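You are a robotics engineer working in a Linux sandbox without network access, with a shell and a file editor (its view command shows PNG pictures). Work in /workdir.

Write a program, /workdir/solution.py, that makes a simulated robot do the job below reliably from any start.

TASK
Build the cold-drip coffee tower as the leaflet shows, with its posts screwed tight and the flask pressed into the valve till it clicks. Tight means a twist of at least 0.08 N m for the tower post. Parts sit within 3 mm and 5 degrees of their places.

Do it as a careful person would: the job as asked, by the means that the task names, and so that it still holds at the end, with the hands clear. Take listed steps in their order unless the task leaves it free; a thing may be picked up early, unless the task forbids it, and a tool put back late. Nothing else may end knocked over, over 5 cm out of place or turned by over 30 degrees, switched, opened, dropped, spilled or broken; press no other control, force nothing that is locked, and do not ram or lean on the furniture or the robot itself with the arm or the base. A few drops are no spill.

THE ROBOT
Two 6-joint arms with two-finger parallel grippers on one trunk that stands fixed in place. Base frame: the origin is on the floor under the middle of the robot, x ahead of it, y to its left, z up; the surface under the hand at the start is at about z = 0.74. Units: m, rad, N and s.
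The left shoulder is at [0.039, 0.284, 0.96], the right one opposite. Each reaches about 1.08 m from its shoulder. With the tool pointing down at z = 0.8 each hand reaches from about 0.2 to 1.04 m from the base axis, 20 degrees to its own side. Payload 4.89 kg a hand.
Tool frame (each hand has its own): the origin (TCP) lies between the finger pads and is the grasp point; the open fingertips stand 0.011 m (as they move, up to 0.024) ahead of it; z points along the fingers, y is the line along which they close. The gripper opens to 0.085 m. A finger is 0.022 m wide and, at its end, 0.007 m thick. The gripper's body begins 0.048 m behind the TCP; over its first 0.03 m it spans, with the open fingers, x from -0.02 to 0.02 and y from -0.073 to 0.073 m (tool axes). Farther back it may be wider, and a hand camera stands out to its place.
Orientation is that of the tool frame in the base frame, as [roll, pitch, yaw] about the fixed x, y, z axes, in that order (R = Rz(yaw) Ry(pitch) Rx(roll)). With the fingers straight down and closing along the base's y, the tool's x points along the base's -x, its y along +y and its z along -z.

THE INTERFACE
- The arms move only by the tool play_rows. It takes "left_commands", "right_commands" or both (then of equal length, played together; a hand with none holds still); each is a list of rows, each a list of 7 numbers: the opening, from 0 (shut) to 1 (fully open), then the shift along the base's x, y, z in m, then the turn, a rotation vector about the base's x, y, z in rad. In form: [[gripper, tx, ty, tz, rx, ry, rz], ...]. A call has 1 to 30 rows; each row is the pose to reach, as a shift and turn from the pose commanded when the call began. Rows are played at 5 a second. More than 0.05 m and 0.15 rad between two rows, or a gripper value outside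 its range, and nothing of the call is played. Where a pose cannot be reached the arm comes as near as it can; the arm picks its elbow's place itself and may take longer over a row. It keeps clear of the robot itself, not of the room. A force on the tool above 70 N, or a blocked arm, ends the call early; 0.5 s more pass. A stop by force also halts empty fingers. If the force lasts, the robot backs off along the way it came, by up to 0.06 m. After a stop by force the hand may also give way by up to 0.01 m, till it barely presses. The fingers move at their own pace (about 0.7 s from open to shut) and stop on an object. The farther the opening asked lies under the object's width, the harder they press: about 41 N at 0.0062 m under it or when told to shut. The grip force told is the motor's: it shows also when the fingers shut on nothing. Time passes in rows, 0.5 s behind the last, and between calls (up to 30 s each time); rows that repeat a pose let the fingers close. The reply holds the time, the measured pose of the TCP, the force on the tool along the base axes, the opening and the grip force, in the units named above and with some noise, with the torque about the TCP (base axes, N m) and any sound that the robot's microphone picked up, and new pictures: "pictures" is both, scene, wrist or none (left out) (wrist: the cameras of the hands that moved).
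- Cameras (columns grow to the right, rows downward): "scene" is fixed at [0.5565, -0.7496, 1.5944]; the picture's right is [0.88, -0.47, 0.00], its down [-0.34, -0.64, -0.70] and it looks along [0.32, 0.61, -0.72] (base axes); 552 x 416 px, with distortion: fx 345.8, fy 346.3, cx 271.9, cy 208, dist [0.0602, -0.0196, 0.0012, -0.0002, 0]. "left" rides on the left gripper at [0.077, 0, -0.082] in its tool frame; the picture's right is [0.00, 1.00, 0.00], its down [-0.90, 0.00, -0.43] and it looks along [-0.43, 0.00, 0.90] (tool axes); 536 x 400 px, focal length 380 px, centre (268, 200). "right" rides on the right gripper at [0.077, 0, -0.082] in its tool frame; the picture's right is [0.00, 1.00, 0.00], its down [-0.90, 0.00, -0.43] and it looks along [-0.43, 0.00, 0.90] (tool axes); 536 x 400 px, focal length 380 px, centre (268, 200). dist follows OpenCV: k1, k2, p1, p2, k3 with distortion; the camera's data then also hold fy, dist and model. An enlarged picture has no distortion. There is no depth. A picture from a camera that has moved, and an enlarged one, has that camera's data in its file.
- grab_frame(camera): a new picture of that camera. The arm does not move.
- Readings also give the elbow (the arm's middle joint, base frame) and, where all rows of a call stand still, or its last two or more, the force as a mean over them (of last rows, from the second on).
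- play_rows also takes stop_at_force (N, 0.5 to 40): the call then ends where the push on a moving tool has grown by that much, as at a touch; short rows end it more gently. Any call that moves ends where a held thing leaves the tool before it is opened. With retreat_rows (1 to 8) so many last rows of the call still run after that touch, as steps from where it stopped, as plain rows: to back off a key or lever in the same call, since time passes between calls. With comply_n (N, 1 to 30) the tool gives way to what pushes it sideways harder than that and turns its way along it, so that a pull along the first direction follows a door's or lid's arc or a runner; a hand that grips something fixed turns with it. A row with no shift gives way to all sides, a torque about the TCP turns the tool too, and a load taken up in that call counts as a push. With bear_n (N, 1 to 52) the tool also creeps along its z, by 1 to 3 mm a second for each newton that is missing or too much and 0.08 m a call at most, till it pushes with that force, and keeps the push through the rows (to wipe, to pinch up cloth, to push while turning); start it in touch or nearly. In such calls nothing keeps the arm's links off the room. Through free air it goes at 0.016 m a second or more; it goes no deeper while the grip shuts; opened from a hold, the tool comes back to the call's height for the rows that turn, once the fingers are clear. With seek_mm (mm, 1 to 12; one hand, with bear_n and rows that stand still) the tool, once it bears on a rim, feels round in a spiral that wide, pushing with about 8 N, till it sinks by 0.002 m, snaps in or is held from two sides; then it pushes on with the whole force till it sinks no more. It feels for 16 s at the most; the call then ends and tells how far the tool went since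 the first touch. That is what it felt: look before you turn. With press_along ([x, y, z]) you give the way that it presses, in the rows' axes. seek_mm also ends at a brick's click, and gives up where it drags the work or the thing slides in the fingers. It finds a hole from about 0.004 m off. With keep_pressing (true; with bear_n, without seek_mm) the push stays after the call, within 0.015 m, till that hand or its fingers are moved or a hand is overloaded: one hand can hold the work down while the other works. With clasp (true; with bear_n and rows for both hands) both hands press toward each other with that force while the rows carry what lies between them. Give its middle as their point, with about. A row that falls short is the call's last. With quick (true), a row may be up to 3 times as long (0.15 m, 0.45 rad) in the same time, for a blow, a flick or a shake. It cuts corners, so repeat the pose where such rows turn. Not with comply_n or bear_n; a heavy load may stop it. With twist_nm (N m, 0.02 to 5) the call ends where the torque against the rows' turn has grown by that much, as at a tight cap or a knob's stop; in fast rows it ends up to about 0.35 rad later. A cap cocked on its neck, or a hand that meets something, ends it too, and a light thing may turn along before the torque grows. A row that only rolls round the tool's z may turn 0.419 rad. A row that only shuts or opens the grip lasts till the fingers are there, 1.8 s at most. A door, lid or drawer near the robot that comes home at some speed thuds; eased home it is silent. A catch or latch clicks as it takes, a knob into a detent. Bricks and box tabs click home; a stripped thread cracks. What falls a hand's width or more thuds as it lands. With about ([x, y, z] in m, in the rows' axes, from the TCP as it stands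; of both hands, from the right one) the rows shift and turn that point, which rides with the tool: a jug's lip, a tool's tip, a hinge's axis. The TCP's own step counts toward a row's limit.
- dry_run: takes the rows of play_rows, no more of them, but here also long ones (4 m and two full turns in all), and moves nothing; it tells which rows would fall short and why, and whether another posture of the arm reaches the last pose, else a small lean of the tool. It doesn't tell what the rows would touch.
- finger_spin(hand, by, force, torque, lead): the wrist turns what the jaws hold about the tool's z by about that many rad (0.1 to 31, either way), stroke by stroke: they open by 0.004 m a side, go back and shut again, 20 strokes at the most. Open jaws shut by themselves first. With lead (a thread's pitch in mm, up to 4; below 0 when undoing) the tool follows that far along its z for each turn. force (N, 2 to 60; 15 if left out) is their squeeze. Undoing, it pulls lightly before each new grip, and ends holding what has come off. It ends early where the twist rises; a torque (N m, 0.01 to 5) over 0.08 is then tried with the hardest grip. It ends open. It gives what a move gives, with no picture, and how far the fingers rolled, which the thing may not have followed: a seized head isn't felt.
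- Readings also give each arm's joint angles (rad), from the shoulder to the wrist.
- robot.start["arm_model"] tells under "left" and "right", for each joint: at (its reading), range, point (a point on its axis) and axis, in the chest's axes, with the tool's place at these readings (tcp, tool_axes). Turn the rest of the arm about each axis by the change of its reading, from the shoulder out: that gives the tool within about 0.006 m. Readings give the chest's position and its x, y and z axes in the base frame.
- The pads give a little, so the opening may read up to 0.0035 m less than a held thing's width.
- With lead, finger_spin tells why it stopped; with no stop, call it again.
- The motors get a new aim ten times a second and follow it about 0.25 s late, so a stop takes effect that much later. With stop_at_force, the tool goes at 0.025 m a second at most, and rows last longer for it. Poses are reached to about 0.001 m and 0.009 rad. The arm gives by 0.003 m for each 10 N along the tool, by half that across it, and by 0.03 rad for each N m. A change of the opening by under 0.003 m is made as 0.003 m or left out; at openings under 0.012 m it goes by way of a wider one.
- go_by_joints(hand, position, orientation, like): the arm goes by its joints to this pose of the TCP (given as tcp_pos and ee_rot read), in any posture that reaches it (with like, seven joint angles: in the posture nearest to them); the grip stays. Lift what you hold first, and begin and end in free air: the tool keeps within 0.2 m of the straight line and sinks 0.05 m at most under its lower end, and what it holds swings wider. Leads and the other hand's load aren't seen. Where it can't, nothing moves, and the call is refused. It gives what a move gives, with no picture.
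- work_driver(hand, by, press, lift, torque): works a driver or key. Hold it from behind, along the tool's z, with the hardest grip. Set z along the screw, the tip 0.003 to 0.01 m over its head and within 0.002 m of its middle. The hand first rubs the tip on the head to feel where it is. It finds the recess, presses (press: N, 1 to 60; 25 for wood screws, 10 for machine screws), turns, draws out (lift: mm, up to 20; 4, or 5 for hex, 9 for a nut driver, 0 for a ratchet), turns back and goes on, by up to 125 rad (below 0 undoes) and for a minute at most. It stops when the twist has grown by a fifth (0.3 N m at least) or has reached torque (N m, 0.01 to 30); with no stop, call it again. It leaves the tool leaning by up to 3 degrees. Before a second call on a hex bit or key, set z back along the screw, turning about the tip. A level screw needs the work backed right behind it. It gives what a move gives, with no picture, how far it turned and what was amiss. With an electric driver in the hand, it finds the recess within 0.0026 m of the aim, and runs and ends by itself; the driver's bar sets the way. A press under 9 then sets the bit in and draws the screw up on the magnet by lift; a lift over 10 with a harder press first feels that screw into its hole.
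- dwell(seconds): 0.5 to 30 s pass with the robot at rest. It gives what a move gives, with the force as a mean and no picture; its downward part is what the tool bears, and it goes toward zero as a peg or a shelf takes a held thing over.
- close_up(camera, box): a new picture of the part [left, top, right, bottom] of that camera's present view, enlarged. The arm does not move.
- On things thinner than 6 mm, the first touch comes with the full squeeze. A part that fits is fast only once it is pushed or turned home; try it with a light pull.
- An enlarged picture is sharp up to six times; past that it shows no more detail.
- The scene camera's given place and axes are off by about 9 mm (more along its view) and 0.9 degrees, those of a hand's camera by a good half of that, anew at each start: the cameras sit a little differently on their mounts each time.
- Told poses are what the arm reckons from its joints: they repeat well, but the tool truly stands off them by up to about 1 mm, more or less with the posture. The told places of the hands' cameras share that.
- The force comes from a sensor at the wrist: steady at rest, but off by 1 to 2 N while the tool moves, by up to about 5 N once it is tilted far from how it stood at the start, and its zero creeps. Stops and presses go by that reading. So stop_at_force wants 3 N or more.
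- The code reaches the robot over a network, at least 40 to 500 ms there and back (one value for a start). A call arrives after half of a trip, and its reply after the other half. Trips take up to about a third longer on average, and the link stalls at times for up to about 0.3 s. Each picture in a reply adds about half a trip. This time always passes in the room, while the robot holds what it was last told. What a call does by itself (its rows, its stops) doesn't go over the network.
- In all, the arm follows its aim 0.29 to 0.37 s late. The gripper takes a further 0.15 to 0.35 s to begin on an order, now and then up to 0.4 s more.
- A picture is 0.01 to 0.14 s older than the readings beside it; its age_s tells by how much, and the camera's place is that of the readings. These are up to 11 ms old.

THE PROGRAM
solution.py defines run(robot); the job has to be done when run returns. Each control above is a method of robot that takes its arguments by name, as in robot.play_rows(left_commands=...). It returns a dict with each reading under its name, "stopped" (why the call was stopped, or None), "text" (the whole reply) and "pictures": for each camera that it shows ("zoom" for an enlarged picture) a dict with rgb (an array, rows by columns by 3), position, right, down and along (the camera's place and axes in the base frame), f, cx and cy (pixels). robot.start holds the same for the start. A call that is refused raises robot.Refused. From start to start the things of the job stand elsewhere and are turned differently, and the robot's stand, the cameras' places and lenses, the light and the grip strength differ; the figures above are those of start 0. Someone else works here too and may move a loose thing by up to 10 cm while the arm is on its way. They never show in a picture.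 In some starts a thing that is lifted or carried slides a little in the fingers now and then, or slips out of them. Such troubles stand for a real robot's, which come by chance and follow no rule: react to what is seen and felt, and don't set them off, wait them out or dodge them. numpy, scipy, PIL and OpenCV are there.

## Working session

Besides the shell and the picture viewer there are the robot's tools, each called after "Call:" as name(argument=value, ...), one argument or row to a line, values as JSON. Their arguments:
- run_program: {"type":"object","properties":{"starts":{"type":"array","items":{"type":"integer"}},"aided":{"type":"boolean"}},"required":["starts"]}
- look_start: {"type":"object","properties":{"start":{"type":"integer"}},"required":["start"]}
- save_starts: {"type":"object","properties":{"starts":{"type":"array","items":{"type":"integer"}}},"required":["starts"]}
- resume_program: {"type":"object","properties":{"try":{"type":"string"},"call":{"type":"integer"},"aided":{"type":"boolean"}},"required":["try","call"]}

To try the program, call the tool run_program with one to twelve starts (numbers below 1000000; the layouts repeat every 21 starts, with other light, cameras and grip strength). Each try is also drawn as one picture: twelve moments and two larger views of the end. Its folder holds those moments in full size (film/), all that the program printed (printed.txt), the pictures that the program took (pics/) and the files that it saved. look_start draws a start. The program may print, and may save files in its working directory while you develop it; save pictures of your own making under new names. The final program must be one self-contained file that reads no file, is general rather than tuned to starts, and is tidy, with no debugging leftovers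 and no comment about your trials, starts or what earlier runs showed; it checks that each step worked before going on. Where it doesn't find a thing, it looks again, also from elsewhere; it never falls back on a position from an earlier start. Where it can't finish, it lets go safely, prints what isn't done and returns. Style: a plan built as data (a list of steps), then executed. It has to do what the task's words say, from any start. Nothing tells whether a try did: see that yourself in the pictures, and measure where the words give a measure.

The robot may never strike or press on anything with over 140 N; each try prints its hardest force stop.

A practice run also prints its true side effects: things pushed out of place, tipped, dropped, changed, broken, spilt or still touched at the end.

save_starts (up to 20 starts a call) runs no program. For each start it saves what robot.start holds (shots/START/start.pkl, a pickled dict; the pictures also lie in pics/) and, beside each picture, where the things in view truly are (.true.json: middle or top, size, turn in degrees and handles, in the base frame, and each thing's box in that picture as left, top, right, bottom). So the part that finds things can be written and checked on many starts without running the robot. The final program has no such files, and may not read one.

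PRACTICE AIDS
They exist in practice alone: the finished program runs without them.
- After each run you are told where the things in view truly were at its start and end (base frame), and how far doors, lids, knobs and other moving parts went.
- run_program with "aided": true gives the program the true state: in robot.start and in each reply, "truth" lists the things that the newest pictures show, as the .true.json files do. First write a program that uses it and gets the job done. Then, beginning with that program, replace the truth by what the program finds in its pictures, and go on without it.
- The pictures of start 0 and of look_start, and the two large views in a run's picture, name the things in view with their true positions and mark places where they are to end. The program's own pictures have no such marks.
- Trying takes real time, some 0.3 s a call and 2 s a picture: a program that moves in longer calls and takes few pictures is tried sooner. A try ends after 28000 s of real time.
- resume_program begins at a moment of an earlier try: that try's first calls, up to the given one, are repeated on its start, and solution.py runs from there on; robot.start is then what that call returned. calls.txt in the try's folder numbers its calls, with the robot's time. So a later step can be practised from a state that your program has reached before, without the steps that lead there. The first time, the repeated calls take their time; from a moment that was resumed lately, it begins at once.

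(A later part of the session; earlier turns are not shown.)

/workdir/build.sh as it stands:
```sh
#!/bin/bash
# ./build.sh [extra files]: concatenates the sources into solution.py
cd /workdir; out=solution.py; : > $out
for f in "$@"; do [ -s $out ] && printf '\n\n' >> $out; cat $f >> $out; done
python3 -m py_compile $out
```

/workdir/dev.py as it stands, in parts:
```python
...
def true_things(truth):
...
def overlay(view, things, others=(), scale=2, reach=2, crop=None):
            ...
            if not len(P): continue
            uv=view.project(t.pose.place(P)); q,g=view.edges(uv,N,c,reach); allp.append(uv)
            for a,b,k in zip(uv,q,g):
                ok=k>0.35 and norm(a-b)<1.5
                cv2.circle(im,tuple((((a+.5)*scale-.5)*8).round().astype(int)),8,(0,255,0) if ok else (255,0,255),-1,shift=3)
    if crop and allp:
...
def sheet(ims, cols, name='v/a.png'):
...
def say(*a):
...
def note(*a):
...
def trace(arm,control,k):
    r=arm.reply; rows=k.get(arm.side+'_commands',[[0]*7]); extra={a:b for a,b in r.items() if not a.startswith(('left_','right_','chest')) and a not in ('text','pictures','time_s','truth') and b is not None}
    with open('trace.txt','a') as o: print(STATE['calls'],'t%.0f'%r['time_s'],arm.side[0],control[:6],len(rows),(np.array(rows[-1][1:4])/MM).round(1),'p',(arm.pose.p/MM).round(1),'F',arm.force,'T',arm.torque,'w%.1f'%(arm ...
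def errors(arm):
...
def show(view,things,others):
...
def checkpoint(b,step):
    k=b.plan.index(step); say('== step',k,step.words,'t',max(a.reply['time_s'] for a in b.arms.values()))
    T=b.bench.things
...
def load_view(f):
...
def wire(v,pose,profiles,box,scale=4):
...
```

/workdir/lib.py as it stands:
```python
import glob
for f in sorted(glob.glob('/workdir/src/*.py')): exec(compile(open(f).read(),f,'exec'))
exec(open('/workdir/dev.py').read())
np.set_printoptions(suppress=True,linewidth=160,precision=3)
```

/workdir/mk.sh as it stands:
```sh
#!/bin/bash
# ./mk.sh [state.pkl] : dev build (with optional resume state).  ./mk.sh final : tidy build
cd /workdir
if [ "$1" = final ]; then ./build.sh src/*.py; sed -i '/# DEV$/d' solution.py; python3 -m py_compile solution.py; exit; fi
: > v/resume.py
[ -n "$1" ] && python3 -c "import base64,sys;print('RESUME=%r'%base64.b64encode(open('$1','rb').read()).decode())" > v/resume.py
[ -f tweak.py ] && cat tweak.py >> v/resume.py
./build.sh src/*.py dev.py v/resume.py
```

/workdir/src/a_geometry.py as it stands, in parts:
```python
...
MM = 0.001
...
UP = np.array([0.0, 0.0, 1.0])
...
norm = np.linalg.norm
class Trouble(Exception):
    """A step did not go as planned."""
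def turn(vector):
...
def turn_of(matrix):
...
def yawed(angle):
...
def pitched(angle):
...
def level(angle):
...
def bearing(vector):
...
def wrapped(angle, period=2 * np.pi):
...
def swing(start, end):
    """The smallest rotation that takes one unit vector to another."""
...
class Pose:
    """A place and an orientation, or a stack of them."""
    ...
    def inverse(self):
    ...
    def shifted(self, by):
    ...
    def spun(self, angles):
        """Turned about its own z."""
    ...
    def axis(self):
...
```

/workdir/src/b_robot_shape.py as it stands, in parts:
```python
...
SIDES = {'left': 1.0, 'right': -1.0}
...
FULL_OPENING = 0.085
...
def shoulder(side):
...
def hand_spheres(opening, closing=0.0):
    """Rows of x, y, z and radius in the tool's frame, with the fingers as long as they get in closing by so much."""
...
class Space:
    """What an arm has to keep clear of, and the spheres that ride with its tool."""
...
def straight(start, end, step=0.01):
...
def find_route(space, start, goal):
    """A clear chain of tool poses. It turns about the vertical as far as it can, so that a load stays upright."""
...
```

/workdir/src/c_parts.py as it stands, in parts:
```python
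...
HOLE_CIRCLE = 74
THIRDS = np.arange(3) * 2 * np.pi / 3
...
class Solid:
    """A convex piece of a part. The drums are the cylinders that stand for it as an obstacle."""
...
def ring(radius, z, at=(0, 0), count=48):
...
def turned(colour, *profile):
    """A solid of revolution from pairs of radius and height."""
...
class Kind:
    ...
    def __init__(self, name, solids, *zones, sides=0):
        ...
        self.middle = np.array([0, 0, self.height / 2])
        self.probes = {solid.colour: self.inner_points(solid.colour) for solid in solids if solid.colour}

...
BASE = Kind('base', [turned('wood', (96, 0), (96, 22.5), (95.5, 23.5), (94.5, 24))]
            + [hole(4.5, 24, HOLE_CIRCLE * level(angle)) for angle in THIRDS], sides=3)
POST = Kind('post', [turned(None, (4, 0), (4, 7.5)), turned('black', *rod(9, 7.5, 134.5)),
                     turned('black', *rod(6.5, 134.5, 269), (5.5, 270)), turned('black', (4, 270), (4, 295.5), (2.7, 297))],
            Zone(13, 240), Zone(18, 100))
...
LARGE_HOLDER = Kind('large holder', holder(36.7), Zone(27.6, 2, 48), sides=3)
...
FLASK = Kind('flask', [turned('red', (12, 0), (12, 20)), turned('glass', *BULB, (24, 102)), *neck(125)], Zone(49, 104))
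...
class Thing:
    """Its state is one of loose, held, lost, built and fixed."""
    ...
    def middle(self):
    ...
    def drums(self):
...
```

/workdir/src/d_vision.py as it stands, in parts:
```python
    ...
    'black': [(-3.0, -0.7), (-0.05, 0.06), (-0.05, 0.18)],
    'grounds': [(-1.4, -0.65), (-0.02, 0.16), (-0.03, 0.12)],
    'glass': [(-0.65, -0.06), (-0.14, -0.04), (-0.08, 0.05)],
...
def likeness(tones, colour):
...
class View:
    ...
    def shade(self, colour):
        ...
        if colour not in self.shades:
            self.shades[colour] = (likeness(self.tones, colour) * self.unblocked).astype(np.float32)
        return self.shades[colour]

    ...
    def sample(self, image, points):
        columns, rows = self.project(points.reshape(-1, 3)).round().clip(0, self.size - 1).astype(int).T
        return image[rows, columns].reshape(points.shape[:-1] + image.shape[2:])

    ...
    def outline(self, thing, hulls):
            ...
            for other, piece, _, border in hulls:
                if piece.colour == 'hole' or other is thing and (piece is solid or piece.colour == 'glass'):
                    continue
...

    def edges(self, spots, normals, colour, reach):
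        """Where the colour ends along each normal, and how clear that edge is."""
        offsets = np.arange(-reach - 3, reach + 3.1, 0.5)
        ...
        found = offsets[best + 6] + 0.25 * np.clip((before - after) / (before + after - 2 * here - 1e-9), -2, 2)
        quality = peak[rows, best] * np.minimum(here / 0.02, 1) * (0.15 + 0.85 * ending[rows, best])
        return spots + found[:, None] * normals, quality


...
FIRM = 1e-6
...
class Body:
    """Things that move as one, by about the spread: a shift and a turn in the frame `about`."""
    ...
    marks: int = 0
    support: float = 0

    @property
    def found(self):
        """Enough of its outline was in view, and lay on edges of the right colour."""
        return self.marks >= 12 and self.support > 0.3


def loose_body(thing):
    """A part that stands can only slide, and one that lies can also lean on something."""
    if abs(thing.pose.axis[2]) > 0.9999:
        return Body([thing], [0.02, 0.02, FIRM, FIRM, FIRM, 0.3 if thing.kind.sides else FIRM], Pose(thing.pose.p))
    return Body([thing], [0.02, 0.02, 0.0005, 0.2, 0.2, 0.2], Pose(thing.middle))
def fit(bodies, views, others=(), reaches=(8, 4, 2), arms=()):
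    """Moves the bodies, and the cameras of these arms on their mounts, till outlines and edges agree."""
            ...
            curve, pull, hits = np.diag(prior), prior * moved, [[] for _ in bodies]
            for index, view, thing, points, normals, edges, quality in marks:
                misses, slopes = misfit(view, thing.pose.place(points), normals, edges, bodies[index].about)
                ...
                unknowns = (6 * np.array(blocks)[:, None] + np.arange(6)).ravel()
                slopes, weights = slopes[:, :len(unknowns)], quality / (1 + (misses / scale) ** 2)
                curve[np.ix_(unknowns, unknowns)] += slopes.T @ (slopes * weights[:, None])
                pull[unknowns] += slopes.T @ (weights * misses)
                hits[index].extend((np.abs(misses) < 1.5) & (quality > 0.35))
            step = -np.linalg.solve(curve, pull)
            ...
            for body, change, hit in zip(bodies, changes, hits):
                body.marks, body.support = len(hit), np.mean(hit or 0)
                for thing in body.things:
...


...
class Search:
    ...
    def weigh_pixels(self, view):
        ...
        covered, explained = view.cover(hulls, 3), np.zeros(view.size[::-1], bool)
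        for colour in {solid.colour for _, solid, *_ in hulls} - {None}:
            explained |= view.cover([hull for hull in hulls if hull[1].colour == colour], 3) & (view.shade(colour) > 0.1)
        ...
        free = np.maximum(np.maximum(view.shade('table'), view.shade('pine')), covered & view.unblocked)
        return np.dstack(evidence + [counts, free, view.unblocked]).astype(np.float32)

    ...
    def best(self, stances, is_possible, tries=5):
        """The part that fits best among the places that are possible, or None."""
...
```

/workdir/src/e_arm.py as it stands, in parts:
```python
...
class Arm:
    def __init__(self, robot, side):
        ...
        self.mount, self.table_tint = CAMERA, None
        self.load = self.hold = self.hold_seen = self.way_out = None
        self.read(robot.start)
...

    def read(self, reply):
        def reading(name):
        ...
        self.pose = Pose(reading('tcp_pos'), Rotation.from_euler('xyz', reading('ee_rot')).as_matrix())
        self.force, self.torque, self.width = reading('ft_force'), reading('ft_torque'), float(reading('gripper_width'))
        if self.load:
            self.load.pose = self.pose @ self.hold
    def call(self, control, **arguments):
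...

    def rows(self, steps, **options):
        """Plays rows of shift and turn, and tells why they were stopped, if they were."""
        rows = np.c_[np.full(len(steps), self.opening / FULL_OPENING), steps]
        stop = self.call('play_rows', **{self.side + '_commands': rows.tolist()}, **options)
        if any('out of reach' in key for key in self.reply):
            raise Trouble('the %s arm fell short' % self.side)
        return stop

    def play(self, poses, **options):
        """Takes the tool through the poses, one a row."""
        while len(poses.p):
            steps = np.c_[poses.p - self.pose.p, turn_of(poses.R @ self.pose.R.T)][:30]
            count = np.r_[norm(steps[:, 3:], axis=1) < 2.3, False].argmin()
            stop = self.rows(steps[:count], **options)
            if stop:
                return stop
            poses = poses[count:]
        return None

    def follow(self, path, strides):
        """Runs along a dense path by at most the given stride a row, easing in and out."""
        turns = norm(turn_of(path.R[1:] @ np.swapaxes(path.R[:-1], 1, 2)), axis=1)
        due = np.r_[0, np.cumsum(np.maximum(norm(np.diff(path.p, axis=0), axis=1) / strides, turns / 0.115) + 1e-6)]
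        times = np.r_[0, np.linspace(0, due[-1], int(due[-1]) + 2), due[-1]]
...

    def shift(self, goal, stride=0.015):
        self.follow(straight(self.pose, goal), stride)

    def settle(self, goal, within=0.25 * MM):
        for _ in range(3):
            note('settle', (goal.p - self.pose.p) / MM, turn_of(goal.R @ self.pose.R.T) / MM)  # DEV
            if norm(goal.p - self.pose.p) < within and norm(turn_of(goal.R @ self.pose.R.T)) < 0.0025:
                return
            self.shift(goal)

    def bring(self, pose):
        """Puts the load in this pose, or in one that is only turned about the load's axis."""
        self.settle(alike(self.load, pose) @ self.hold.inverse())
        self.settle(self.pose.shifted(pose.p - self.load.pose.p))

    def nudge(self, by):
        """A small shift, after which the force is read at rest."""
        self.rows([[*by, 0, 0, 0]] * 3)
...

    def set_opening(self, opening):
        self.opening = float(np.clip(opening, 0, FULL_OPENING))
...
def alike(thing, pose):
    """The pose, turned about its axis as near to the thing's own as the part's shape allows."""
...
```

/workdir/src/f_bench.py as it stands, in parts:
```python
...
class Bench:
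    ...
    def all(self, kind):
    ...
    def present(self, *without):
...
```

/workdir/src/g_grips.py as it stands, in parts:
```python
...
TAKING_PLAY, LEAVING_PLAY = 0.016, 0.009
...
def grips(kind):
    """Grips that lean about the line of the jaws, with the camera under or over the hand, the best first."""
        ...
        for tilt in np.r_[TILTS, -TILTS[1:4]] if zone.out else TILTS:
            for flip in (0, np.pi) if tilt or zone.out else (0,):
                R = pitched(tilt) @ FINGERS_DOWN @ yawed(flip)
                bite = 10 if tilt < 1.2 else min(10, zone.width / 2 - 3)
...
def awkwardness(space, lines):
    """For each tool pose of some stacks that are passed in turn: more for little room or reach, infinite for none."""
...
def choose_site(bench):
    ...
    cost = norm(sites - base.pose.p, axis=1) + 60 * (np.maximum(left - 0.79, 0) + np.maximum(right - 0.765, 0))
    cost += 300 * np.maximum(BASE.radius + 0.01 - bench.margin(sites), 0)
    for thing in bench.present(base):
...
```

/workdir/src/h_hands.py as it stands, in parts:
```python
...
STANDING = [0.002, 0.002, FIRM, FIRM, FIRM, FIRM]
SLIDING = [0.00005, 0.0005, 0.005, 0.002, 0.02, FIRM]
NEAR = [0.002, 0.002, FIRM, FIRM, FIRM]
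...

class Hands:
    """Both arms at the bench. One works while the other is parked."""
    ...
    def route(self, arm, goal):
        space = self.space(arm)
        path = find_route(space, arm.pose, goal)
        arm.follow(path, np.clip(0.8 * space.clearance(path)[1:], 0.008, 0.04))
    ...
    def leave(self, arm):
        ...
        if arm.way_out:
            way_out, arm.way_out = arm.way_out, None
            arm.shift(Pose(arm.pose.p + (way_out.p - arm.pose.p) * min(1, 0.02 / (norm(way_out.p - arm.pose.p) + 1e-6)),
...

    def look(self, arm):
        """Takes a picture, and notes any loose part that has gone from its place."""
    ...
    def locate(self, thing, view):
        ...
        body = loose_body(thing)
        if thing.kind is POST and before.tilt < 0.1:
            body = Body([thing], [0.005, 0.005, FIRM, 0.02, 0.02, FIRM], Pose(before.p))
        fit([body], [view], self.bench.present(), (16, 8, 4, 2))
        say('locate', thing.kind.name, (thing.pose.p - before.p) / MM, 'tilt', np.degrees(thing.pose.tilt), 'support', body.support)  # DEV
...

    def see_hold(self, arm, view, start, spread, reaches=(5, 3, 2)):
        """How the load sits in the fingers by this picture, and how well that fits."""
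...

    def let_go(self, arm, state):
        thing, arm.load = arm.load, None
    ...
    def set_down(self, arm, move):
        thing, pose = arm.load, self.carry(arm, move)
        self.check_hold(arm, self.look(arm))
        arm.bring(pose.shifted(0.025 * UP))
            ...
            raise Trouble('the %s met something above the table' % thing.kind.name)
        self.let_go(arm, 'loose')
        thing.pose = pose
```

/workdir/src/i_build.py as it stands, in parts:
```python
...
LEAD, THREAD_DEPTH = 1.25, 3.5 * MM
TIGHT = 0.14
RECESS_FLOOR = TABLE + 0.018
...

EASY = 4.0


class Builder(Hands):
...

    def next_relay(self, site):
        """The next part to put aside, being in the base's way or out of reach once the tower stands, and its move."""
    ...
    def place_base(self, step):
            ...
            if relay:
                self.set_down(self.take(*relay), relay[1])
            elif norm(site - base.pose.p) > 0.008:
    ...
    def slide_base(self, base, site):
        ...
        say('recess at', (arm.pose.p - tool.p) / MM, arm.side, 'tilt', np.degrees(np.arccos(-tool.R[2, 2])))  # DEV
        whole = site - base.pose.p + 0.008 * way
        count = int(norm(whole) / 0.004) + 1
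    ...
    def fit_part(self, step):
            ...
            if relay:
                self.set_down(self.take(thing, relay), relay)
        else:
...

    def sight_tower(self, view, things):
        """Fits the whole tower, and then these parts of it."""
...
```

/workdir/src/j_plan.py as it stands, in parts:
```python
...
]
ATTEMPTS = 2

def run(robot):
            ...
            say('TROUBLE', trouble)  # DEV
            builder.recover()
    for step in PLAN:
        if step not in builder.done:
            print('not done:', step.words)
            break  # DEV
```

```bash
cd /workdir; rm tweak.py
python3 - <<'EOF'
def sub(f,a,b,n=1):
    s=open(f).read(); assert s.count(a)>=1,(f,a); open(f,'w').write(s.replace(a,b) if n==0 else s.replace(a,b,n))
def between(f,a,b,new):
    s=open(f).read(); i=s.index(a); j=s.index(b,i) if b else len(s); open(f,'w').write(s[:i]+new+s[j:])
# ---- arm
E='src/e_arm.py'
sub(E,"        self.force, self.torque, self.width = reading('ft_force'), reading('ft_torque'), float(reading('gripper_width'))\n",
      "        self.aim, self.force, self.width = self.pose, reading('ft_force'), float(reading('gripper_width'))\n")
between(E,"    def rows(","    def follow",'''    def rows(self, steps, **options):
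        """Plays rows of shift and turn from the pose last aimed at, and tells why they were stopped, if they were."""
        rows, aim = np.c_[np.full(len(steps), self.opening / FULL_OPENING), steps], self.aim
        stop = self.call('play_rows', **{self.side + '_commands': rows.tolist()}, **options)
        if any('out of reach' in key for key in self.reply):
            raise Trouble('the %s arm fell short' % self.side)
        if not stop and 'bear_n' not in options:
            self.aim = Pose(aim.p + rows[-1, 1:4], turn(rows[-1, 4:]) @ aim.R)
            note('off', (self.pose.p - self.aim.p) / MM, turn_of(self.pose.R @ self.aim.R.T) / MM)  # DEV
        return stop

    def play(self, poses, **options):
        """Takes the tool through the poses, one a row."""
        while len(poses.p):
            steps = np.c_[poses.p - self.aim.p, turn_of(poses.R @ self.aim.R.T)][:30]
            count = np.r_[norm(steps[:, 3:], axis=1) < 2.3, False].argmin()
            stop = self.rows(steps[:count], **options)
            if stop:
                return stop
            poses = poses[count:]
        return None

''')
between(E,"    def shift(","    def set_opening",'''    def shift(self, goal, stride=0.015):
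        self.follow(straight(self.aim, goal), stride)

    def holding_at(self, pose):
        """The tool's pose that puts the load in this pose, or in one that is only turned about the load's axis."""
        return alike(self.load, pose) @ self.hold.inverse()

    def nudge(self, by):
        """A small shift, after which the force is read at rest."""
        self.rows([[*by, 0, 0, 0]] * 3)
        self.force = np.array(self.reply.get(self.side + '_mean force', self.force))

    def feel(self, goal, force=5.0, stride=0.005):
        """Goes straight towards the goal till the tool meets that force, and tells whether it did."""
        return bool(self.play(straight(self.aim, goal, stride)[1:], stop_at_force=force))

''')
# ---- vision
D='src/d_vision.py'
sub(D,"(likeness(self.tones, colour) * self.unblocked).astype(np.float32)","(likeness(self.tones, colour) * self.unblocked).astype(np.float16)")
sub(D,"        return image[rows, columns].reshape(points.shape[:-1] + image.shape[2:])","        return image[rows, columns].reshape(points.shape[:-1] + image.shape[2:]).astype(np.float32)")
sub(D,"np.dstack(evidence + [counts, free, view.unblocked]).astype(np.float32)","np.dstack(evidence + [counts, free, view.unblocked]).astype(np.float16)")
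sub(D,'''        """Where the colour ends along each normal, and how clear that edge is."""''','''        """Where the colour ends along each normal, how clear that edge is, and how well its colour fits."""''')
sub(D,"""        quality = peak[rows, best] * np.minimum(here / 0.02, 1) * (0.15 + 0.85 * ending[rows, best])
        return spots + found[:, None] * normals, quality""","""        return spots + found[:, None] * normals, peak[rows, best] * np.minimum(here / 0.02, 1), 0.15 + 0.85 * ending[rows, best]""")
sub(D,"normals, edges, quality in marks:","normals, edges, clarity, hue in marks:")
sub(D,"slopes[:, :len(unknowns)], quality / (1","slopes[:, :len(unknowns)], clarity * hue / (1")
sub(D,"hits[index].extend((np.abs(misses) < 1.5) & (quality > 0.35))","hits[index].extend(np.c_[(np.abs(misses) < 1.5) & (clarity * hue > 0.35), (np.abs(misses) < 1) * clarity])")
sub(D,"body.marks, body.support = len(hit), np.mean(hit or 0)","body.marks, (body.support, body.snugness) = len(hit), np.mean(hit or [(0, 0)], 0)")
sub(D,"    support: float = 0\n","    support: float = 0\n    snugness: float = 0\n")
sub('dev.py',"q,g=view.edges(uv,N,c,reach); allp","q,g,h=view.edges(uv,N,c,reach); allp")
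sub('dev.py',"""for a,b,k in zip(uv,q,g):
                ok=k>0.35 and norm(a-b)<1.5""","""for a,b,k,m in zip(uv,q,g,h):
                ok=k*m>0.35 and norm(a-b)<1.5""")
sub('dev.py',"(0,255,0) if ok else (255,0,255)","(0,255,0) if ok else (0,200,255) if k>0.5 and norm(a-b)<1 else (255,0,255)")
sub('dev.py',"'T',arm.torque,","'T',r[arm.side+'_ft_torque'],")
sub('dev.py',"('left_','right_','chest')","('left','right','chest')")
sub('dev.py',"step.words,'t',max(a.reply['time_s'] for a in b.arms.values()))","step.words,'t',max(a.reply['time_s'] for a in b.arms.values()),'cpu',round(time.process_time()),'MB',__import__('resource').getrusage(0).ru_maxrss//1024)")
EOF
cat > t.py <<'EOF'
exec(open('lib.py').read())
def scan(f,true=None):
    v=load_view(f); t=[t for t in v.things if t.state=='held'][0]
    T=true_things(v.truth); u=min([u for u in T if u.kind is t.kind],key=lambda u:norm(u.middle-t.middle)); out=[]
    for s in range(-4,28,4):
        g=Thing(t.kind,t.pose.shifted(-s*MM*UP)); b=fit([Body([g],[FIRM,FIRM,0.005,FIRM,FIRM,FIRM],Pose(g.pose.p))],[v],[x for x in v.things if x is not t],(6,3,2))
        out.append('%.1f:%.2f/%.2f'%((g.pose.p-t.pose.p)[2]/MM,b.support,b.snugness))
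    print(f[5:],t.kind.name,((u.middle-t.middle)/MM).round(1),' '.join(out))
for n in (22,23,27,28,43,44,45): scan('runs/020_start0/view%03d.pkl'%n)
for f in sorted(glob.glob('runs/020_start1/view0[23]*.pkl'))[:-1]:
    if any(t[3]=='held' for t in pickle.load(open(f,'rb'))['things']): scan(f)
EOF
python3 t.py
```

```text
020_start0/view022.pkl carafe [ 0.5 -0.2  0. ] 0.6:0.45/0.70 0.6:0.45/0.70 -1.6:0.16/0.36 -8.6:0.14/0.41 -11.8:0.11/0.37 -15.1:0.07/0.39 -19.9:0.10/0.33 -23.5:0.10/0.33
020_start0/view023.pkl carafe [0.6 0.3 0.3] 0.4:0.57/0.77 0.4:0.57/0.78 -0.2:0.43/0.65 -7.9:0.25/0.42 -11.8:0.17/0.37 -15.3:0.18/0.43 -20.3:0.14/0.36 -23.6:0.13/0.35
020_start0/view027.pkl post [ 0.9  0.2 -0.4] 0.7:0.73/0.61 0.6:0.73/0.60 -3.1:0.77/0.62 -8.8:0.75/0.56 -11.6:0.75/0.62 -16.2:0.79/0.59 -20.4:0.72/0.58 -24.0:0.77/0.57
020_start0/view028.pkl post [ 2.2  1.5 -0.2] -1.2:0.54/0.69 -1.2:0.57/0.71 -3.8:0.58/0.71 -10.5:0.60/0.73 -11.7:0.61/0.75 -15.6:0.65/0.71 -20.1:0.64/0.72 -24.1:0.69/0.69
020_start0/view043.pkl carafe [ 0.5 -0.2 -0. ] 1.0:0.52/0.58 1.0:0.51/0.59 -2.8:0.15/0.39 -8.0:0.15/0.43 -11.9:0.15/0.34 -14.7:0.12/0.37 -20.7:0.16/0.32 -22.4:0.13/0.32
020_start0/view044.pkl carafe [-0.2  0.5 -0.4] 0.1:0.34/0.68 0.1:0.34/0.67 -0.1:0.32/0.66 -7.9:0.07/0.38 -11.3:0.10/0.45 -15.0:0.09/0.46 -21.0:0.13/0.40 -24.3:0.13/0.44
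020_start0/view045.pkl carafe [0.5 0.3 0.5] -0.1:0.26/0.68 -0.1:0.27/0.69 -0.2:0.27/0.69 -7.5:0.05/0.43 -12.0:0.05/0.43 -15.1:0.03/0.50 -19.8:0.03/0.41 -23.7:0.06/0.45
020_start1/view022.pkl funnel [-0.8 -0.3  0.1] 2.3:0.47/0.52 1.1:0.64/0.58 -2.8:0.16/0.32 -8.2:0.06/0.22 -11.4:0.07/0.21 -15.3:0.02/0.16 -21.9:0.00/0.18 -22.1:0.02/0.19
020_start1/view023.pkl funnel [-1.2  0.2 -0.1] 0.1:0.98/0.97 0.1:0.98/0.97 0.1:0.98/0.97 -7.2:0.09/0.17 -11.9:0.06/0.15 -15.8:0.04/0.14 -20.6:0.03/0.13 -23.6:0.05/0.13
020_start1/view025.pkl spreader [-1.1 -0.8  0. ] -0.3:0.89/0.84 -0.4:0.89/0.84 -0.4:0.89/0.82 -0.4:0.89/0.86 -11.4:0.20/0.29 -14.8:0.18/0.23 -19.0:0.11/0.23 -22.6:0.12/0.23
020_start1/view026.pkl spreader [-0.8 -0.6 -0.1] 0.4:0.68/0.75 0.4:0.65/0.74 0.4:0.65/0.75 0.4:0.61/0.61 -11.7:0.15/0.22 -14.4:0.20/0.19 -17.4:0.16/0.19 -22.2:0.11/0.20
020_start1/view030.pkl post [ 0.1 -0.9 -0.5] 4.6:0.32/0.29 0.2:0.68/0.62 -4.0:0.61/0.55 -5.2:0.60/0.39 -11.7:0.54/0.39 -15.3:0.64/0.54 -20.7:0.63/0.52 -22.7:0.72/0.59
020_start1/view031.pkl post [ -0.3  -0.1 -12.2] 4.7:0.27/0.27 -1.7:0.24/0.37 -2.0:0.26/0.34 -11.4:0.64/0.40 -11.5:0.67/0.38 -13.1:0.54/0.32 -17.7:0.42/0.31 -24.6:0.43/0.34
020_start1/view032.pkl post [ 0.9 -2.7 -3.1] 6.2:0.29/0.35 -0.1:0.27/0.28 -1.9:0.35/0.31 -6.4:0.33/0.38 -10.5:0.43/0.33 -16.2:0.50/0.44 -22.1:0.54/0.42 -22.5:0.49/0.37
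020_start1/view033.pkl post [ 0.4 -2.5 -1.6] -0.4:0.64/0.51 -0.4:0.64/0.54 -0.5:0.67/0.48 -3.2:0.62/0.56 -8.0:0.48/0.36 -16.7:0.59/0.54 -20.3:0.66/0.57 -21.9:0.60/0.44
```

```bash
cd /workdir; cat > t.py <<'EOF'
exec(open('lib.py').read())
ims=[]
for f,dz in (('020_start0/view027',0),('020_start0/view033',0),('020_start1/view030',0),('020_start1/view031',-12.2),('020_start2/view033',0)):
    v=load_view('runs/%s.pkl'%f); t=[t for t in v.things if t.state=='held'][0]
    ims.append(wire(v,t.pose.shifted(dz*MM*UP),[([(4,295.5)],(255,0,0)),([(6.5,269)],(0,255,0)),([(9,134.5)],(0,200,255)),([(9,7.5)],(255,255,0))],(215,130,325,400),3))
sheet(ims,5)
EOF
rm -f v/a.png; python3 t.py
```

```text
(no output)
```

View /workdir/v/a.png

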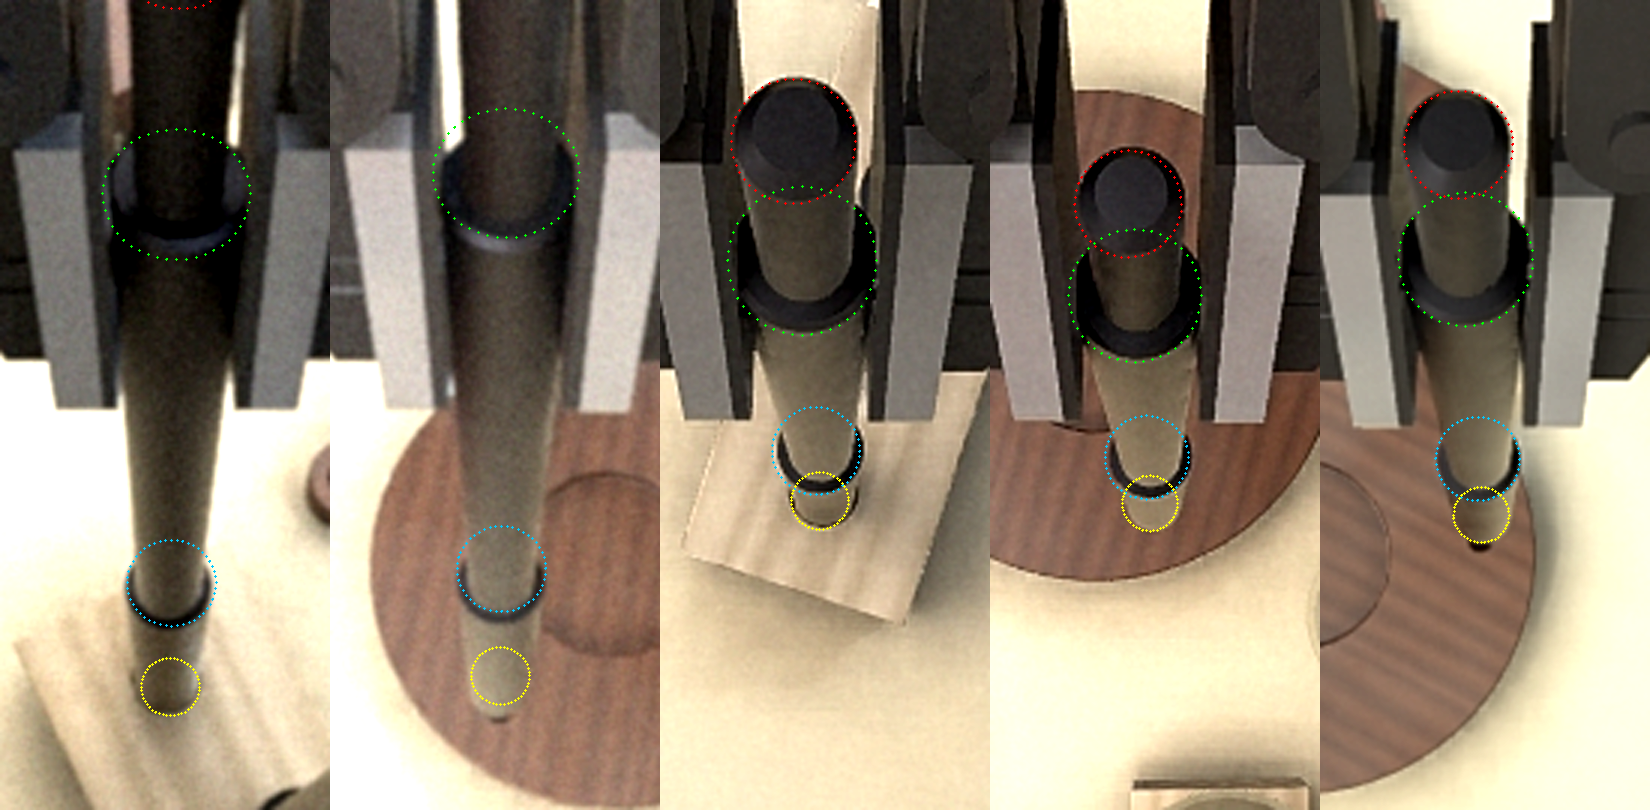

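```bash
cd /workdir; cat > ed.py <<'EOF'
def sub(f,a,b,n=1):
    s=open(f).read(); assert s.count(a)>=1,(f,a); open(f,'w').write(s.replace(a,b) if n==0 else s.replace(a,b,n))
def between(f,a,b,new):
    s=open(f).read(); i=s.index(a); j=s.index(b,i) if b else len(s); open(f,'w').write(s[:i]+new+s[j:])
import glob
A,B,C,D,E,F,G,H,I,J=sorted(glob.glob('/workdir/src/*.py'))[:10]
EOF
python3 - <<'EOF'
exec(open('ed.py').read())
sub(C,"turned('black', (4, 270), (4, 295.5), (2.7, 297))],","turned('black', (4, 270), (4, 295.5), (2.7, 297)),\n                     Solid('step', ring(9, 134.5), []), Solid('step', ring(6.5, 269), [])],")
sub(C,"for solid in solids if solid.colour}","for solid in solids if solid.colour not in (None, 'step')}")
sub(D,"    'grounds':","    'step': [(-3.0, -0.9), (-0.08, 0.08), (-0.05, 0.25)],\n    'grounds':")
sub(D,"if piece.colour == 'hole' or other is thing","if piece.colour in ('hole', 'step') or other is thing")
sub(D,"for _, solid, *_ in hulls} - {None}:","for _, solid, *_ in hulls} - {None, 'step'}:")
sub(D,'''        """Enough of its outline was in view, and lay on edges of the right colour."""
        return self.marks >= 12 and self.support > 0.3
''','''        """Enough of its outline was in view, and lay on edges of the right colour."""
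        return self.marks >= 12 and self.support > 0.3

    @property
    def merit(self):
        """How well the outline fits, also where glass or a mirroring side has taken on another colour."""
        return (self.support + self.snugness) / 2 * (self.marks >= 12)
''')
sub(G,"""            for flip in (0, np.pi) if tilt or zone.out else (0,):
""","""            if tilt > 1 and abs(zone.floor * MM - kind.middle[2]) > 0.07:
                continue
            for flip in (0, np.pi) if tilt or zone.out else (0,):
""")
sub(G,"""    cost += 300 * np.maximum(BASE""","""    for angle in base.pose.yaw + THIRDS:
        posts = sites + HOLE_CIRCLE * MM * level(angle)
        cost += 100 * np.maximum(np.min([norm((posts - shoulder(side))[:, :2], axis=1) for side in SIDES], 0) - 0.82, 0)
    cost += 300 * np.maximum(BASE""")
# ---- hands
sub(H,"SLIDING = [0.00005, 0.0005, 0.005, 0.002, 0.02, FIRM]","SLIDING = [FIRM, FIRM, 0.005, FIRM, FIRM, FIRM]\nSWINGING = [0.005, FIRM, 0.005, FIRM, 0.1, FIRM]")
sub(H,"path = find_route(space, arm.pose, goal)","path = find_route(space, arm.aim, goal)")
between(H,"            way_out, arm.way_out = arm.way_out, None","    def look(self",'''            path, arm.way_out = straight(arm.aim, arm.way_out, 0.005), None
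            arm.follow(path, np.interp(norm(path.p[1:] - path.p[0], axis=1), [0.01, 0.05], [0.006, 0.02]))

''')
sub(H,"""        if thing.kind is POST and before.tilt < 0.1:
            body = Body([thing], [0.005, 0.005, FIRM, 0.02, 0.02, FIRM], Pose(before.p))
""","")
between(H,"    def see_hold","    def let_go",'''    def see_hold(self, arm, view, start, spread, reaches=(6, 3, 2)):
        """How well the load fits this picture, and how it then sits in the fingers."""
        ghost = Thing(arm.load.kind, view.tool @ start)
        pads = Pose(view.tool.p, yawed(bearing(view.tool.R[:, 1]) - np.pi / 2))
        body = fit([Body([ghost], spread, pads)], [view], self.bench.present(arm.load), reaches)
        return body.merit, view.tool.inverse() @ ghost.pose

    def check_hold(self, arm, view):
        """Takes up any slide of the load since it was last seen, or a swing about the pads if no slide explains it."""
        (clearness, before), down = arm.hold_seen, -arm.pose.R[2]
        fits = [self.see_hold(arm, view, before.shifted(slide * down), SLIDING) for slide in np.arange(0, 0.03, 0.004)]
        merit, seen = max(fits, key=lambda found: found[0] + 0.08 * (found is fits[0]))
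        say('  hold', 'was', clearness, 'scan', *['%.0f:%.2f' % ((f[1].p - before.p) @ down / MM, f[0]) for f in fits])  # DEV
        if merit < 0.75 * clearness or arm.load.kind.sides:
            swung = [self.see_hold(arm, view, Pose(np.zeros(3), pitched(angle)) @ start, SWINGING, (12, 6, 3, 2))
                     for start in (before, seen) for angle in (0, -0.1, 0.1, -0.25, 0.25)]
            say('  swung', max(f[0] for f in swung))  # DEV
            merit, seen = max([(merit + 0.1, seen)] + swung, key=lambda found: found[0])
        skin = arm.load.kind.skin
        if merit > 0.35 and norm(seen.place(skin) - before.place(skin), axis=1).max() > 0.0015:
            say('  SLID', arm.pose.R @ (seen.p - before.p) / MM, np.degrees(turn_of(seen.R @ before.R.T)))  # DEV
            arm.hold, arm.hold_seen = seen @ before.inverse() @ arm.hold, (clearness, seen)
        arm.load.pose = arm.pose @ arm.hold
        show(view, [arm.load], self.bench.present(arm.load))  # DEV

    def take(self, thing, move):
        arm, grip = self.arms[move.side], move.grip
        thing.pose, rise = move.start.best(move.side, grip)[1], move.start.rise(grip)
        say('take', thing.kind.name, arm.side, 'tilt', np.degrees(np.arccos(-grip.tool.R[2, 2])), 'under' if grip.tool.R[2, 0] <= 0 else 'over')  # DEV
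        arm.opening = grip.width + TAKING_PLAY
        self.travel(arm, backed(thing.pose @ grip.tool, rise))
        self.locate(thing, self.look(arm))
        tool = thing.pose @ grip.tool
        arm.way_out = backed(tool, rise)
        arm.shift(arm.way_out)
        if arm.feel(tool, 6):
            thing.state = 'lost'
            raise Trouble('the fingers met something on their way to the %s' % thing.kind.name)
        arm.set_opening(grip.width - SQUEEZE)
        say('  width', arm.width / MM, 'force', arm.force)  # DEV
        if not -0.005 < arm.width - grip.width < 0.002:
            arm.set_opening(grip.width + TAKING_PLAY)
            thing.state = 'lost'
            raise Trouble('the fingers did not close on the %s' % thing.kind.name)
        arm.load, arm.hold, arm.origin, thing.state = thing, between_pads(arm.pose.inverse() @ thing.pose, grip), move, 'held'
        arm.way_out, view = arm.aim.shifted(rise * UP), arm.look()
        merit, seen = self.see_hold(arm, view, arm.hold, STANDING)
        say('  stands', merit, (seen.p - arm.hold.p) / MM)  # DEV
        if merit > 0.4:
            arm.hold = arm.hold.shifted((seen.p - arm.hold.p) * [1, 0, 1])
        arm.hold_seen = self.see_hold(arm, view, seen, SLIDING)
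        show(view, [Thing(thing.kind, arm.pose @ seen)], self.bench.present(thing))  # DEV
        self.leave(arm)
        return arm

''')
sub(H,"class Hands:",'''def between_pads(hold, grip):
    """A part's pose in the tool's frame, once the jaws have centred it and turned it square to their pads."""
    square = Pose(np.zeros(3), swing(hold.R @ grip.tool.R[:, 1], np.eye(3)[1])) @ hold
    return square.shifted([0, -square.place(grip.tool.p)[1], 0])


class Hands:''')
between(H,"    def let_go",None,'''    def let_go(self, arm):
        thing, arm.load = arm.load, None
        thing.state = 'loose'
        arm.set_opening(arm.width + LEAVING_PLAY)
        self.leave(arm)

    def carry(self, arm, stop, grip):
        """Takes the load to above a stop, and gives the pose that it is to have there."""
        pose = stop.best(arm.side, grip)[1]
        self.travel(arm, (pose @ arm.hold.inverse()).shifted(stop.rise(grip) * UP))
        arm.way_out = arm.aim
        return pose

    def set_down(self, arm, stop, grip):
        thing, pose = arm.load, self.carry(arm, stop, grip)
        self.check_hold(arm, self.look(arm))
        arm.shift(arm.holding_at(Pose(np.r_[pose.p[:2], thing.pose.p[2]], pose.R)))
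        tool = arm.holding_at(pose)
        touched = arm.feel(tool.shifted(0.006 * UP)) or arm.feel(tool.shifted(-0.008 * UP), 3.5, 0.0015)
        say('set down', thing.kind.name, pose.p, touched, (thing.pose.p - pose.p) / MM)  # DEV
        if thing.pose.p[2] - pose.p[2] > 0.02:
            raise Trouble('the %s met something above the table' % thing.kind.name)
        self.let_go(arm)
        thing.pose = alike(thing, pose)
''')
sub(E,"self.load = self.hold = self.hold_seen = self.way_out = None","self.load = self.hold = self.hold_seen = self.origin = self.way_out = None")
# ---- build
sub(I,"self.set_down(self.take(*relay), relay[1])","self.relay(*relay)")
sub(I,"self.set_down(self.take(thing, relay), relay)","self.relay(thing, relay)")
sub(I,"    def next_relay(","""    def relay(self, thing, move):
        self.set_down(self.take(thing, move), move.end, move.grip)

    def next_relay(""")
sub(I,"""        self.carry(arm, move)
        self.seat(arm, step)""","""        self.carry(arm, move.end, move.grip)
        self.seat(arm, step)""")
sub(I,"self.let_go(arm, 'loose')","self.let_go(arm)")
sub(I,"whole = site - base.pose.p + 0.008 * way","whole = site - base.pose.p + 0.012 * way")
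between(I,"    def sight_tower",None,'''    def sight_tower(self, view, turned=False):
        """Fits the tower's place, and then its heading too, which is only little off unless it may have been turned."""
        base = self.bench.all(BASE)[0]
        before = base.pose
        for yaw, reaches in ((FIRM, (12, 6)), (0.1, (8, 4, 2) if turned else (3, 2))):
            body = fit([Body(self.tower(), [0.01, 0.01, FIRM, FIRM, FIRM, yaw], Pose(base.pose.p))],
                       [view], self.bench.present(), reaches)
        say('  tower', (base.pose.p - before.p)[:2] / MM, np.degrees(wrapped(base.pose.yaw - before.yaw)), 'support', body.support, body.marks)  # DEV
        show(view, self.tower(), self.bench.present())  # DEV
        if not body.found:
            raise Trouble('the tower is not where it was')

    def aim_at(self, arm, step):
        """Looks at the load and the tower, and sets the load right above its place."""
        view, things = self.look(arm), bearers(self.bench, step)
        self.check_hold(arm, view)
        self.sight_tower(view)
        place = goal(self.bench, step)
        if step.onto is not BASE:
            ghosts = [Thing(thing.kind, thing.pose) for thing in things]
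            body = fit([Body(ghosts, STANDING, Pose(place.p))], [view], self.bench.present(*things), (3, 2))
            say('  bearer', (ghosts[0].pose.p - things[0].pose.p)[:2] / MM, 'merit', body.merit, body.marks)  # DEV
            show(view, ghosts, self.bench.present(*things))  # DEV
            place = place.shifted((ghosts[0].pose.p - things[0].pose.p).clip(-0.0015, 0.0015) * (body.merit > 0.5))
        arm.shift(arm.holding_at(Pose(np.r_[place.p[:2], arm.load.pose.p[2]], place.R)))
        arm.way_out = Pose(np.r_[arm.aim.p[:2], arm.way_out.p[2]], arm.aim.R)
        return place

    def seat(self, arm, step):
        """Aims, from near by in the end, and feels the load into its place. After a miss it looks again."""
        hover = step.inside * MM + 0.05
        for spread in (0, 0.001, 0.0015, 0.0025):
            place = self.aim_at(arm, step)
            if arm.load.pose.p[2] - place.p[2] > hover + 0.05:
                if arm.feel(arm.holding_at(place.shifted(hover * UP)), 6):
                    raise Trouble('the hand met the tower')
                place = self.aim_at(arm, step)
            if step.part is POST:
                self.gauge(arm, place)
            slack = min(0.003, step.inside * MM / 2) + 0.008 * (step.part is FLASK)
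            if any(self.lower(arm, place.shifted(offset), slack) for offset in probe_offsets(spread)):
                return
            arm.shift(arm.aim.shifted(max(0, place.p[2] + hover - arm.load.pose.p[2]) * UP), 0.008)
        raise Trouble('the %s does not go into its place' % step.part.name)

    def gauge(self, arm, place):
        """Touches the base beside the hole with the post, which tells how far it reaches below the fingers."""
        base = self.bench.all(BASE)[0].pose
        spot = Pose(base.p + 0.85 * (place.p - base.p) * [1, 1, 0] + BASE.height * UP)
        arm.shift(arm.holding_at(Pose(np.r_[spot.p[:2], arm.load.pose.p[2]])))
        if not arm.feel(arm.holding_at(spot.shifted(0.006 * UP))):
            if not arm.feel(arm.holding_at(spot.shifted(-0.03 * UP)), 4, 0.002):
                raise Trouble('the post does not reach the base')
        say('  gauge', (arm.load.pose.p - spot.p) / MM)  # DEV
        arm.hold = arm.hold.shifted((spot.p - arm.load.pose.p)[2] * arm.pose.R[2])
        arm.nudge(0.003 * UP)

    def lower(self, arm, place, slack):
        """Lowers the load over this place and gives way to sideways pushes. Tells whether it came within the slack."""
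        def height():
            return arm.load.pose.p[2] - place.p[2]
        arm.nudge((arm.holding_at(place).p - arm.aim.p) * [1, 1, 0])
        free, blocks = arm.force, 0
        for _ in range(14):
            near = height() < 0.012
            touched = arm.feel(arm.aim.shifted(-(height() + 0.005 if near else min(height() - 0.008, 0.04)) * UP),
                               4, 0.002 if near else 0.004)
            arm.nudge(-0.001 * touched * UP)
            push = arm.force - free
            say('  lower', touched, (arm.load.pose.p - place.p) / MM, 'push', push)  # DEV
            blocked, sideways = touched and push[2] > 2, push * [1, 1, 0]
            if height() < (slack if blocked else -0.003):
                return True
            blocks += blocked
            if blocked and (norm(sideways) < 1.2 or blocks > 3):
                break
            if norm(sideways) > 1.2:
                arm.nudge(0.0015 * blocked * UP + sideways * (0.0007 / norm(sideways) if blocked else 0.00015))
        arm.nudge(0.003 * UP)
        return False

    def press(self, arm, place):
        """Presses the flask down till it clicks, and keeps the push upright as it grows."""
        for _ in range(22):
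            arm.nudge(np.array([0, 0, -0.001]) + 0.0001 * arm.force * [1, 1, 0])
            say('  press', (arm.load.pose.p - place.p) / MM, arm.force, arm.width / MM)  # DEV
            if 'click' in arm.reply['text']:
                say(arm.reply['text'][-300:], list(arm.reply)[-5:])  # DEV
                break
            if arm.force[2] > 50:
                break
        arm.look()  # DEV
        arm.shift(arm.aim.shifted(0.0003 * max(arm.force[2], 0) * UP))

    def confirm(self, thing, view):
        """Checks that a part that was let go of has stayed in its place, from the side too if that isn't clear."""
        views = [view]
        for _ in range(3):
            ghost = Thing(thing.kind, thing.pose)
            body = fit([Body([ghost], STANDING, Pose(thing.pose.p))], views[-1:], self.bench.present(thing), (5, 3, 2))
            say('confirm', thing.kind.name, (ghost.pose.p - thing.pose.p) / MM, 'merit', body.merit, body.support, body.marks)  # DEV
            show(views[-1], [ghost], self.bench.present(thing))  # DEV
            if body.merit > 0.4 and norm(ghost.pose.p - thing.pose.p) < 0.004:
                thing.state = 'built'
                return
            views.append(self.look_at(thing.middle, 0.3, (0.6, 0.9), views))
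            self.sight_tower(views[-1])
        thing.state = 'lost'
        raise Trouble('the %s did not stay in its place' % thing.kind.name)

    def screw_post(self, step):
        """Turns the post by its shaft till the twist rises."""
        post, options = self.done[self.plan[self.plan.index(step) - 1]], []
        tools = (post.pose @ grips(POST)[0].tool).spun(np.arange(24) * np.pi / 12)
        for arm in self.arms.values():
            cost = awkwardness(Space(arm.side, self.bench.drums(), hand_spheres(WIDE)), [tools])
            cost += norm(tools.p - arm.pose.p, axis=1) + 0.05 * norm(turn_of(tools.R @ arm.pose.R.T), axis=1)
            options.append((cost.min(), arm, tools[cost.argmin()]))
        least, arm, tool = min(options, key=lambda option: option[0])
        if least == np.inf:
            raise Trouble('the post is out of reach')
        arm.set_opening(WIDE)
        self.travel(arm, tool)
        stop, rolled = None, 0
        while not stop and rolled < 30:
            stop = arm.call('finger_spin', hand=arm.side, by=31 - rolled, force=25, torque=TIGHT, lead=LEAD)
            rolled += max(abs(arm.reply['fingers rolled']), 1)
        say('screwed', arm.side, stop, rolled, (arm.pose.p - tool.p) / MM)  # DEV
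        arm.set_opening(WIDE)
        if not stop or 'torque' not in stop:
            raise Trouble('the post did not come tight')
        post.pose = post.pose.shifted(-THREAD_DEPTH * UP)
        self.sight_tower(self.look_at(self.bench.all(BASE)[0].middle, 0.48, (0.0, 0.2, 0.4)), turned=True)
        return post

    def recover(self):
        """Gets the hands clear, and puts a part that is still held back where it was taken from."""
        for arm in self.arms.values():
            if arm.load and arm.width < arm.opening + 0.002:
                arm.load.state, arm.load = 'lost', None
            self.leave(arm)
            if arm.load:
                self.set_down(arm, arm.origin.start, arm.origin.grip)
        self.done = {step: thing for step, thing in self.done.items() if not thing or thing.state == 'built'}
''')
sub(I,"EASY = 4.0\n",'''def probe_offsets(spread):
    """Shifts at which a part is tried: none, then rings of that spacing."""
    rings = [(1, 6)] if spread == 0.001 else [(1, 6), (2, 12)] if spread else []
    return [np.zeros(3)] + [ring * spread * level(2 * np.pi * k / count) for ring, count in rings for k in range(count)]
''')
sub(I,"TIGHT = 0.14","TIGHT, WIDE, EASY = 0.14, 0.07, 4.0")
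sub(J,"            builder.recover()","""            try:
                builder.recover()
            except Trouble as trouble:
                print('while getting clear:', trouble)""")
sub(J,"ATTEMPTS = 2","ATTEMPTS = 3")
EOF
cat > t.py <<'EOF'
exec(open('lib.py').read())
def scan(f,dz=0):
    v=load_view(f); t=[t for t in v.things if t.state=='held'][0]; t.pose=Pose(t.middle-swing(t.pose.axis,UP)@t.pose.R@t.kind.middle*0-t.pose.R@t.kind.middle,t.pose.R)
    T=true_things(v.truth); u=min([u for u in T if u.kind is t.kind],key=lambda u:norm(u.middle-t.middle)); out=[]
    for s in range(-4,28,4):
        g=Thing(t.kind,t.pose.shifted(-s*MM*UP)); b=fit([Body([g],[FIRM,FIRM,0.005,FIRM,FIRM,FIRM],Pose(g.pose.p))],[v],[x for x in v.things if x is not t],(6,3,2))
        out.append('%.1f:%.2f'%((g.pose.p-t.pose.p)[2]/MM,b.merit))
    g=Thing(t.kind,t.pose); b=fit([Body([g],STANDING,Pose(g.pose.p))],[v],[x for x in v.things if x is not t],(6,3,2))
    print(f[5:],t.kind.name,((u.middle-t.middle)/MM).round(1),' '.join(out),'|',((g.pose.p-t.pose.p)/MM).round(1),round(b.merit,2))
for f in ['0/view027','0/view032','1/view030','1/view031','2/view027','2/view028','2/view032','2/view033']: scan('runs/020_start%s.pkl'%f)
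for k in (POST,LARGE_HOLDER,FLASK):
    g=grips(k)[3]; h=between_pads(Pose(np.array([0,0.002,0]),turn([0.02,0,0.03]))@g.tool.inverse(),g); d=h@g.tool; print(d.p/MM,turn_of(d.R))
EOF
python3 t.py; ./mk.sh
```

```text
020_start0/view027.pkl post [ 0.9  0.2 -0.4] 0.5:0.62 0.2:0.63 -2.7:0.72 -7.2:0.65 -11.6:0.67 -16.2:0.62 -20.4:0.61 -23.8:0.66 | [-0.4 -0.2  0. ] 0.61
020_start0/view032.pkl post [ 0.7  0.9 -0.5] -1.6:0.77 -0.3:0.76 -2.6:0.80 -3.7:0.80 -11.3:0.73 -16.1:0.77 -19.3:0.74 -23.6:0.77 | [-0.   0.1 -0. ] 0.75
020_start1/view030.pkl post [ 0.1 -0.9 -0.5] 4.4:0.36 0.2:0.62 -4.0:0.51 -4.8:0.48 -11.3:0.43 -15.3:0.49 -20.4:0.55 -22.6:0.57 | [ 0.   0.2 -0. ] 0.77
020_start1/view031.pkl post [ -0.3  -0.1 -12.2] 4.4:0.28 -1.9:0.36 -2.0:0.32 -11.4:0.57 -11.5:0.60 -12.9:0.48 -16.1:0.42 -24.5:0.42 | [ 1.  -0.3 -0. ] 0.58
020_start2/view027.pkl post [-0.3 -1.3 -0.5] 0.6:0.72 0.6:0.73 -2.8:0.66 -6.4:0.55 -11.5:0.48 -13.4:0.53 -18.1:0.46 -19.7:0.55 | [-0.4 -0.   0. ] 0.8
020_start2/view028.pkl post [-0.9 -0.5 -0.1] 0.1:0.91 0.1:0.92 0.1:0.93 -7.1:0.71 -12.8:0.59 -13.7:0.58 -15.8:0.52 -19.6:0.53 | [-0.  0.  0.] 0.93
020_start2/view032.pkl post [-0.2 -0.  -0.5] 0.2:0.84 0.2:0.82 0.1:0.85 -6.1:0.80 -10.9:0.61 -14.5:0.62 -19.2:0.59 -19.9:0.65 | [ 0.  -0.2 -0. ] 0.84
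020_start2/view033.pkl post [ 0.2 -0.4  0.5] 0.2:0.90 0.2:0.91 0.2:0.89 -6.1:0.67 -13.0:0.59 -14.1:0.62 -18.3:0.57 -19.1:0.57 | [-0.2  0.  -0. ] 0.88
[ 0.06 -0.   -0.04] [-0.  0. -0.]
[ 0.06  0.   -0.04] [ 0.  0. -0.]
[ 0.06 -0.   -0.04] [-0.  0. -0.]
```

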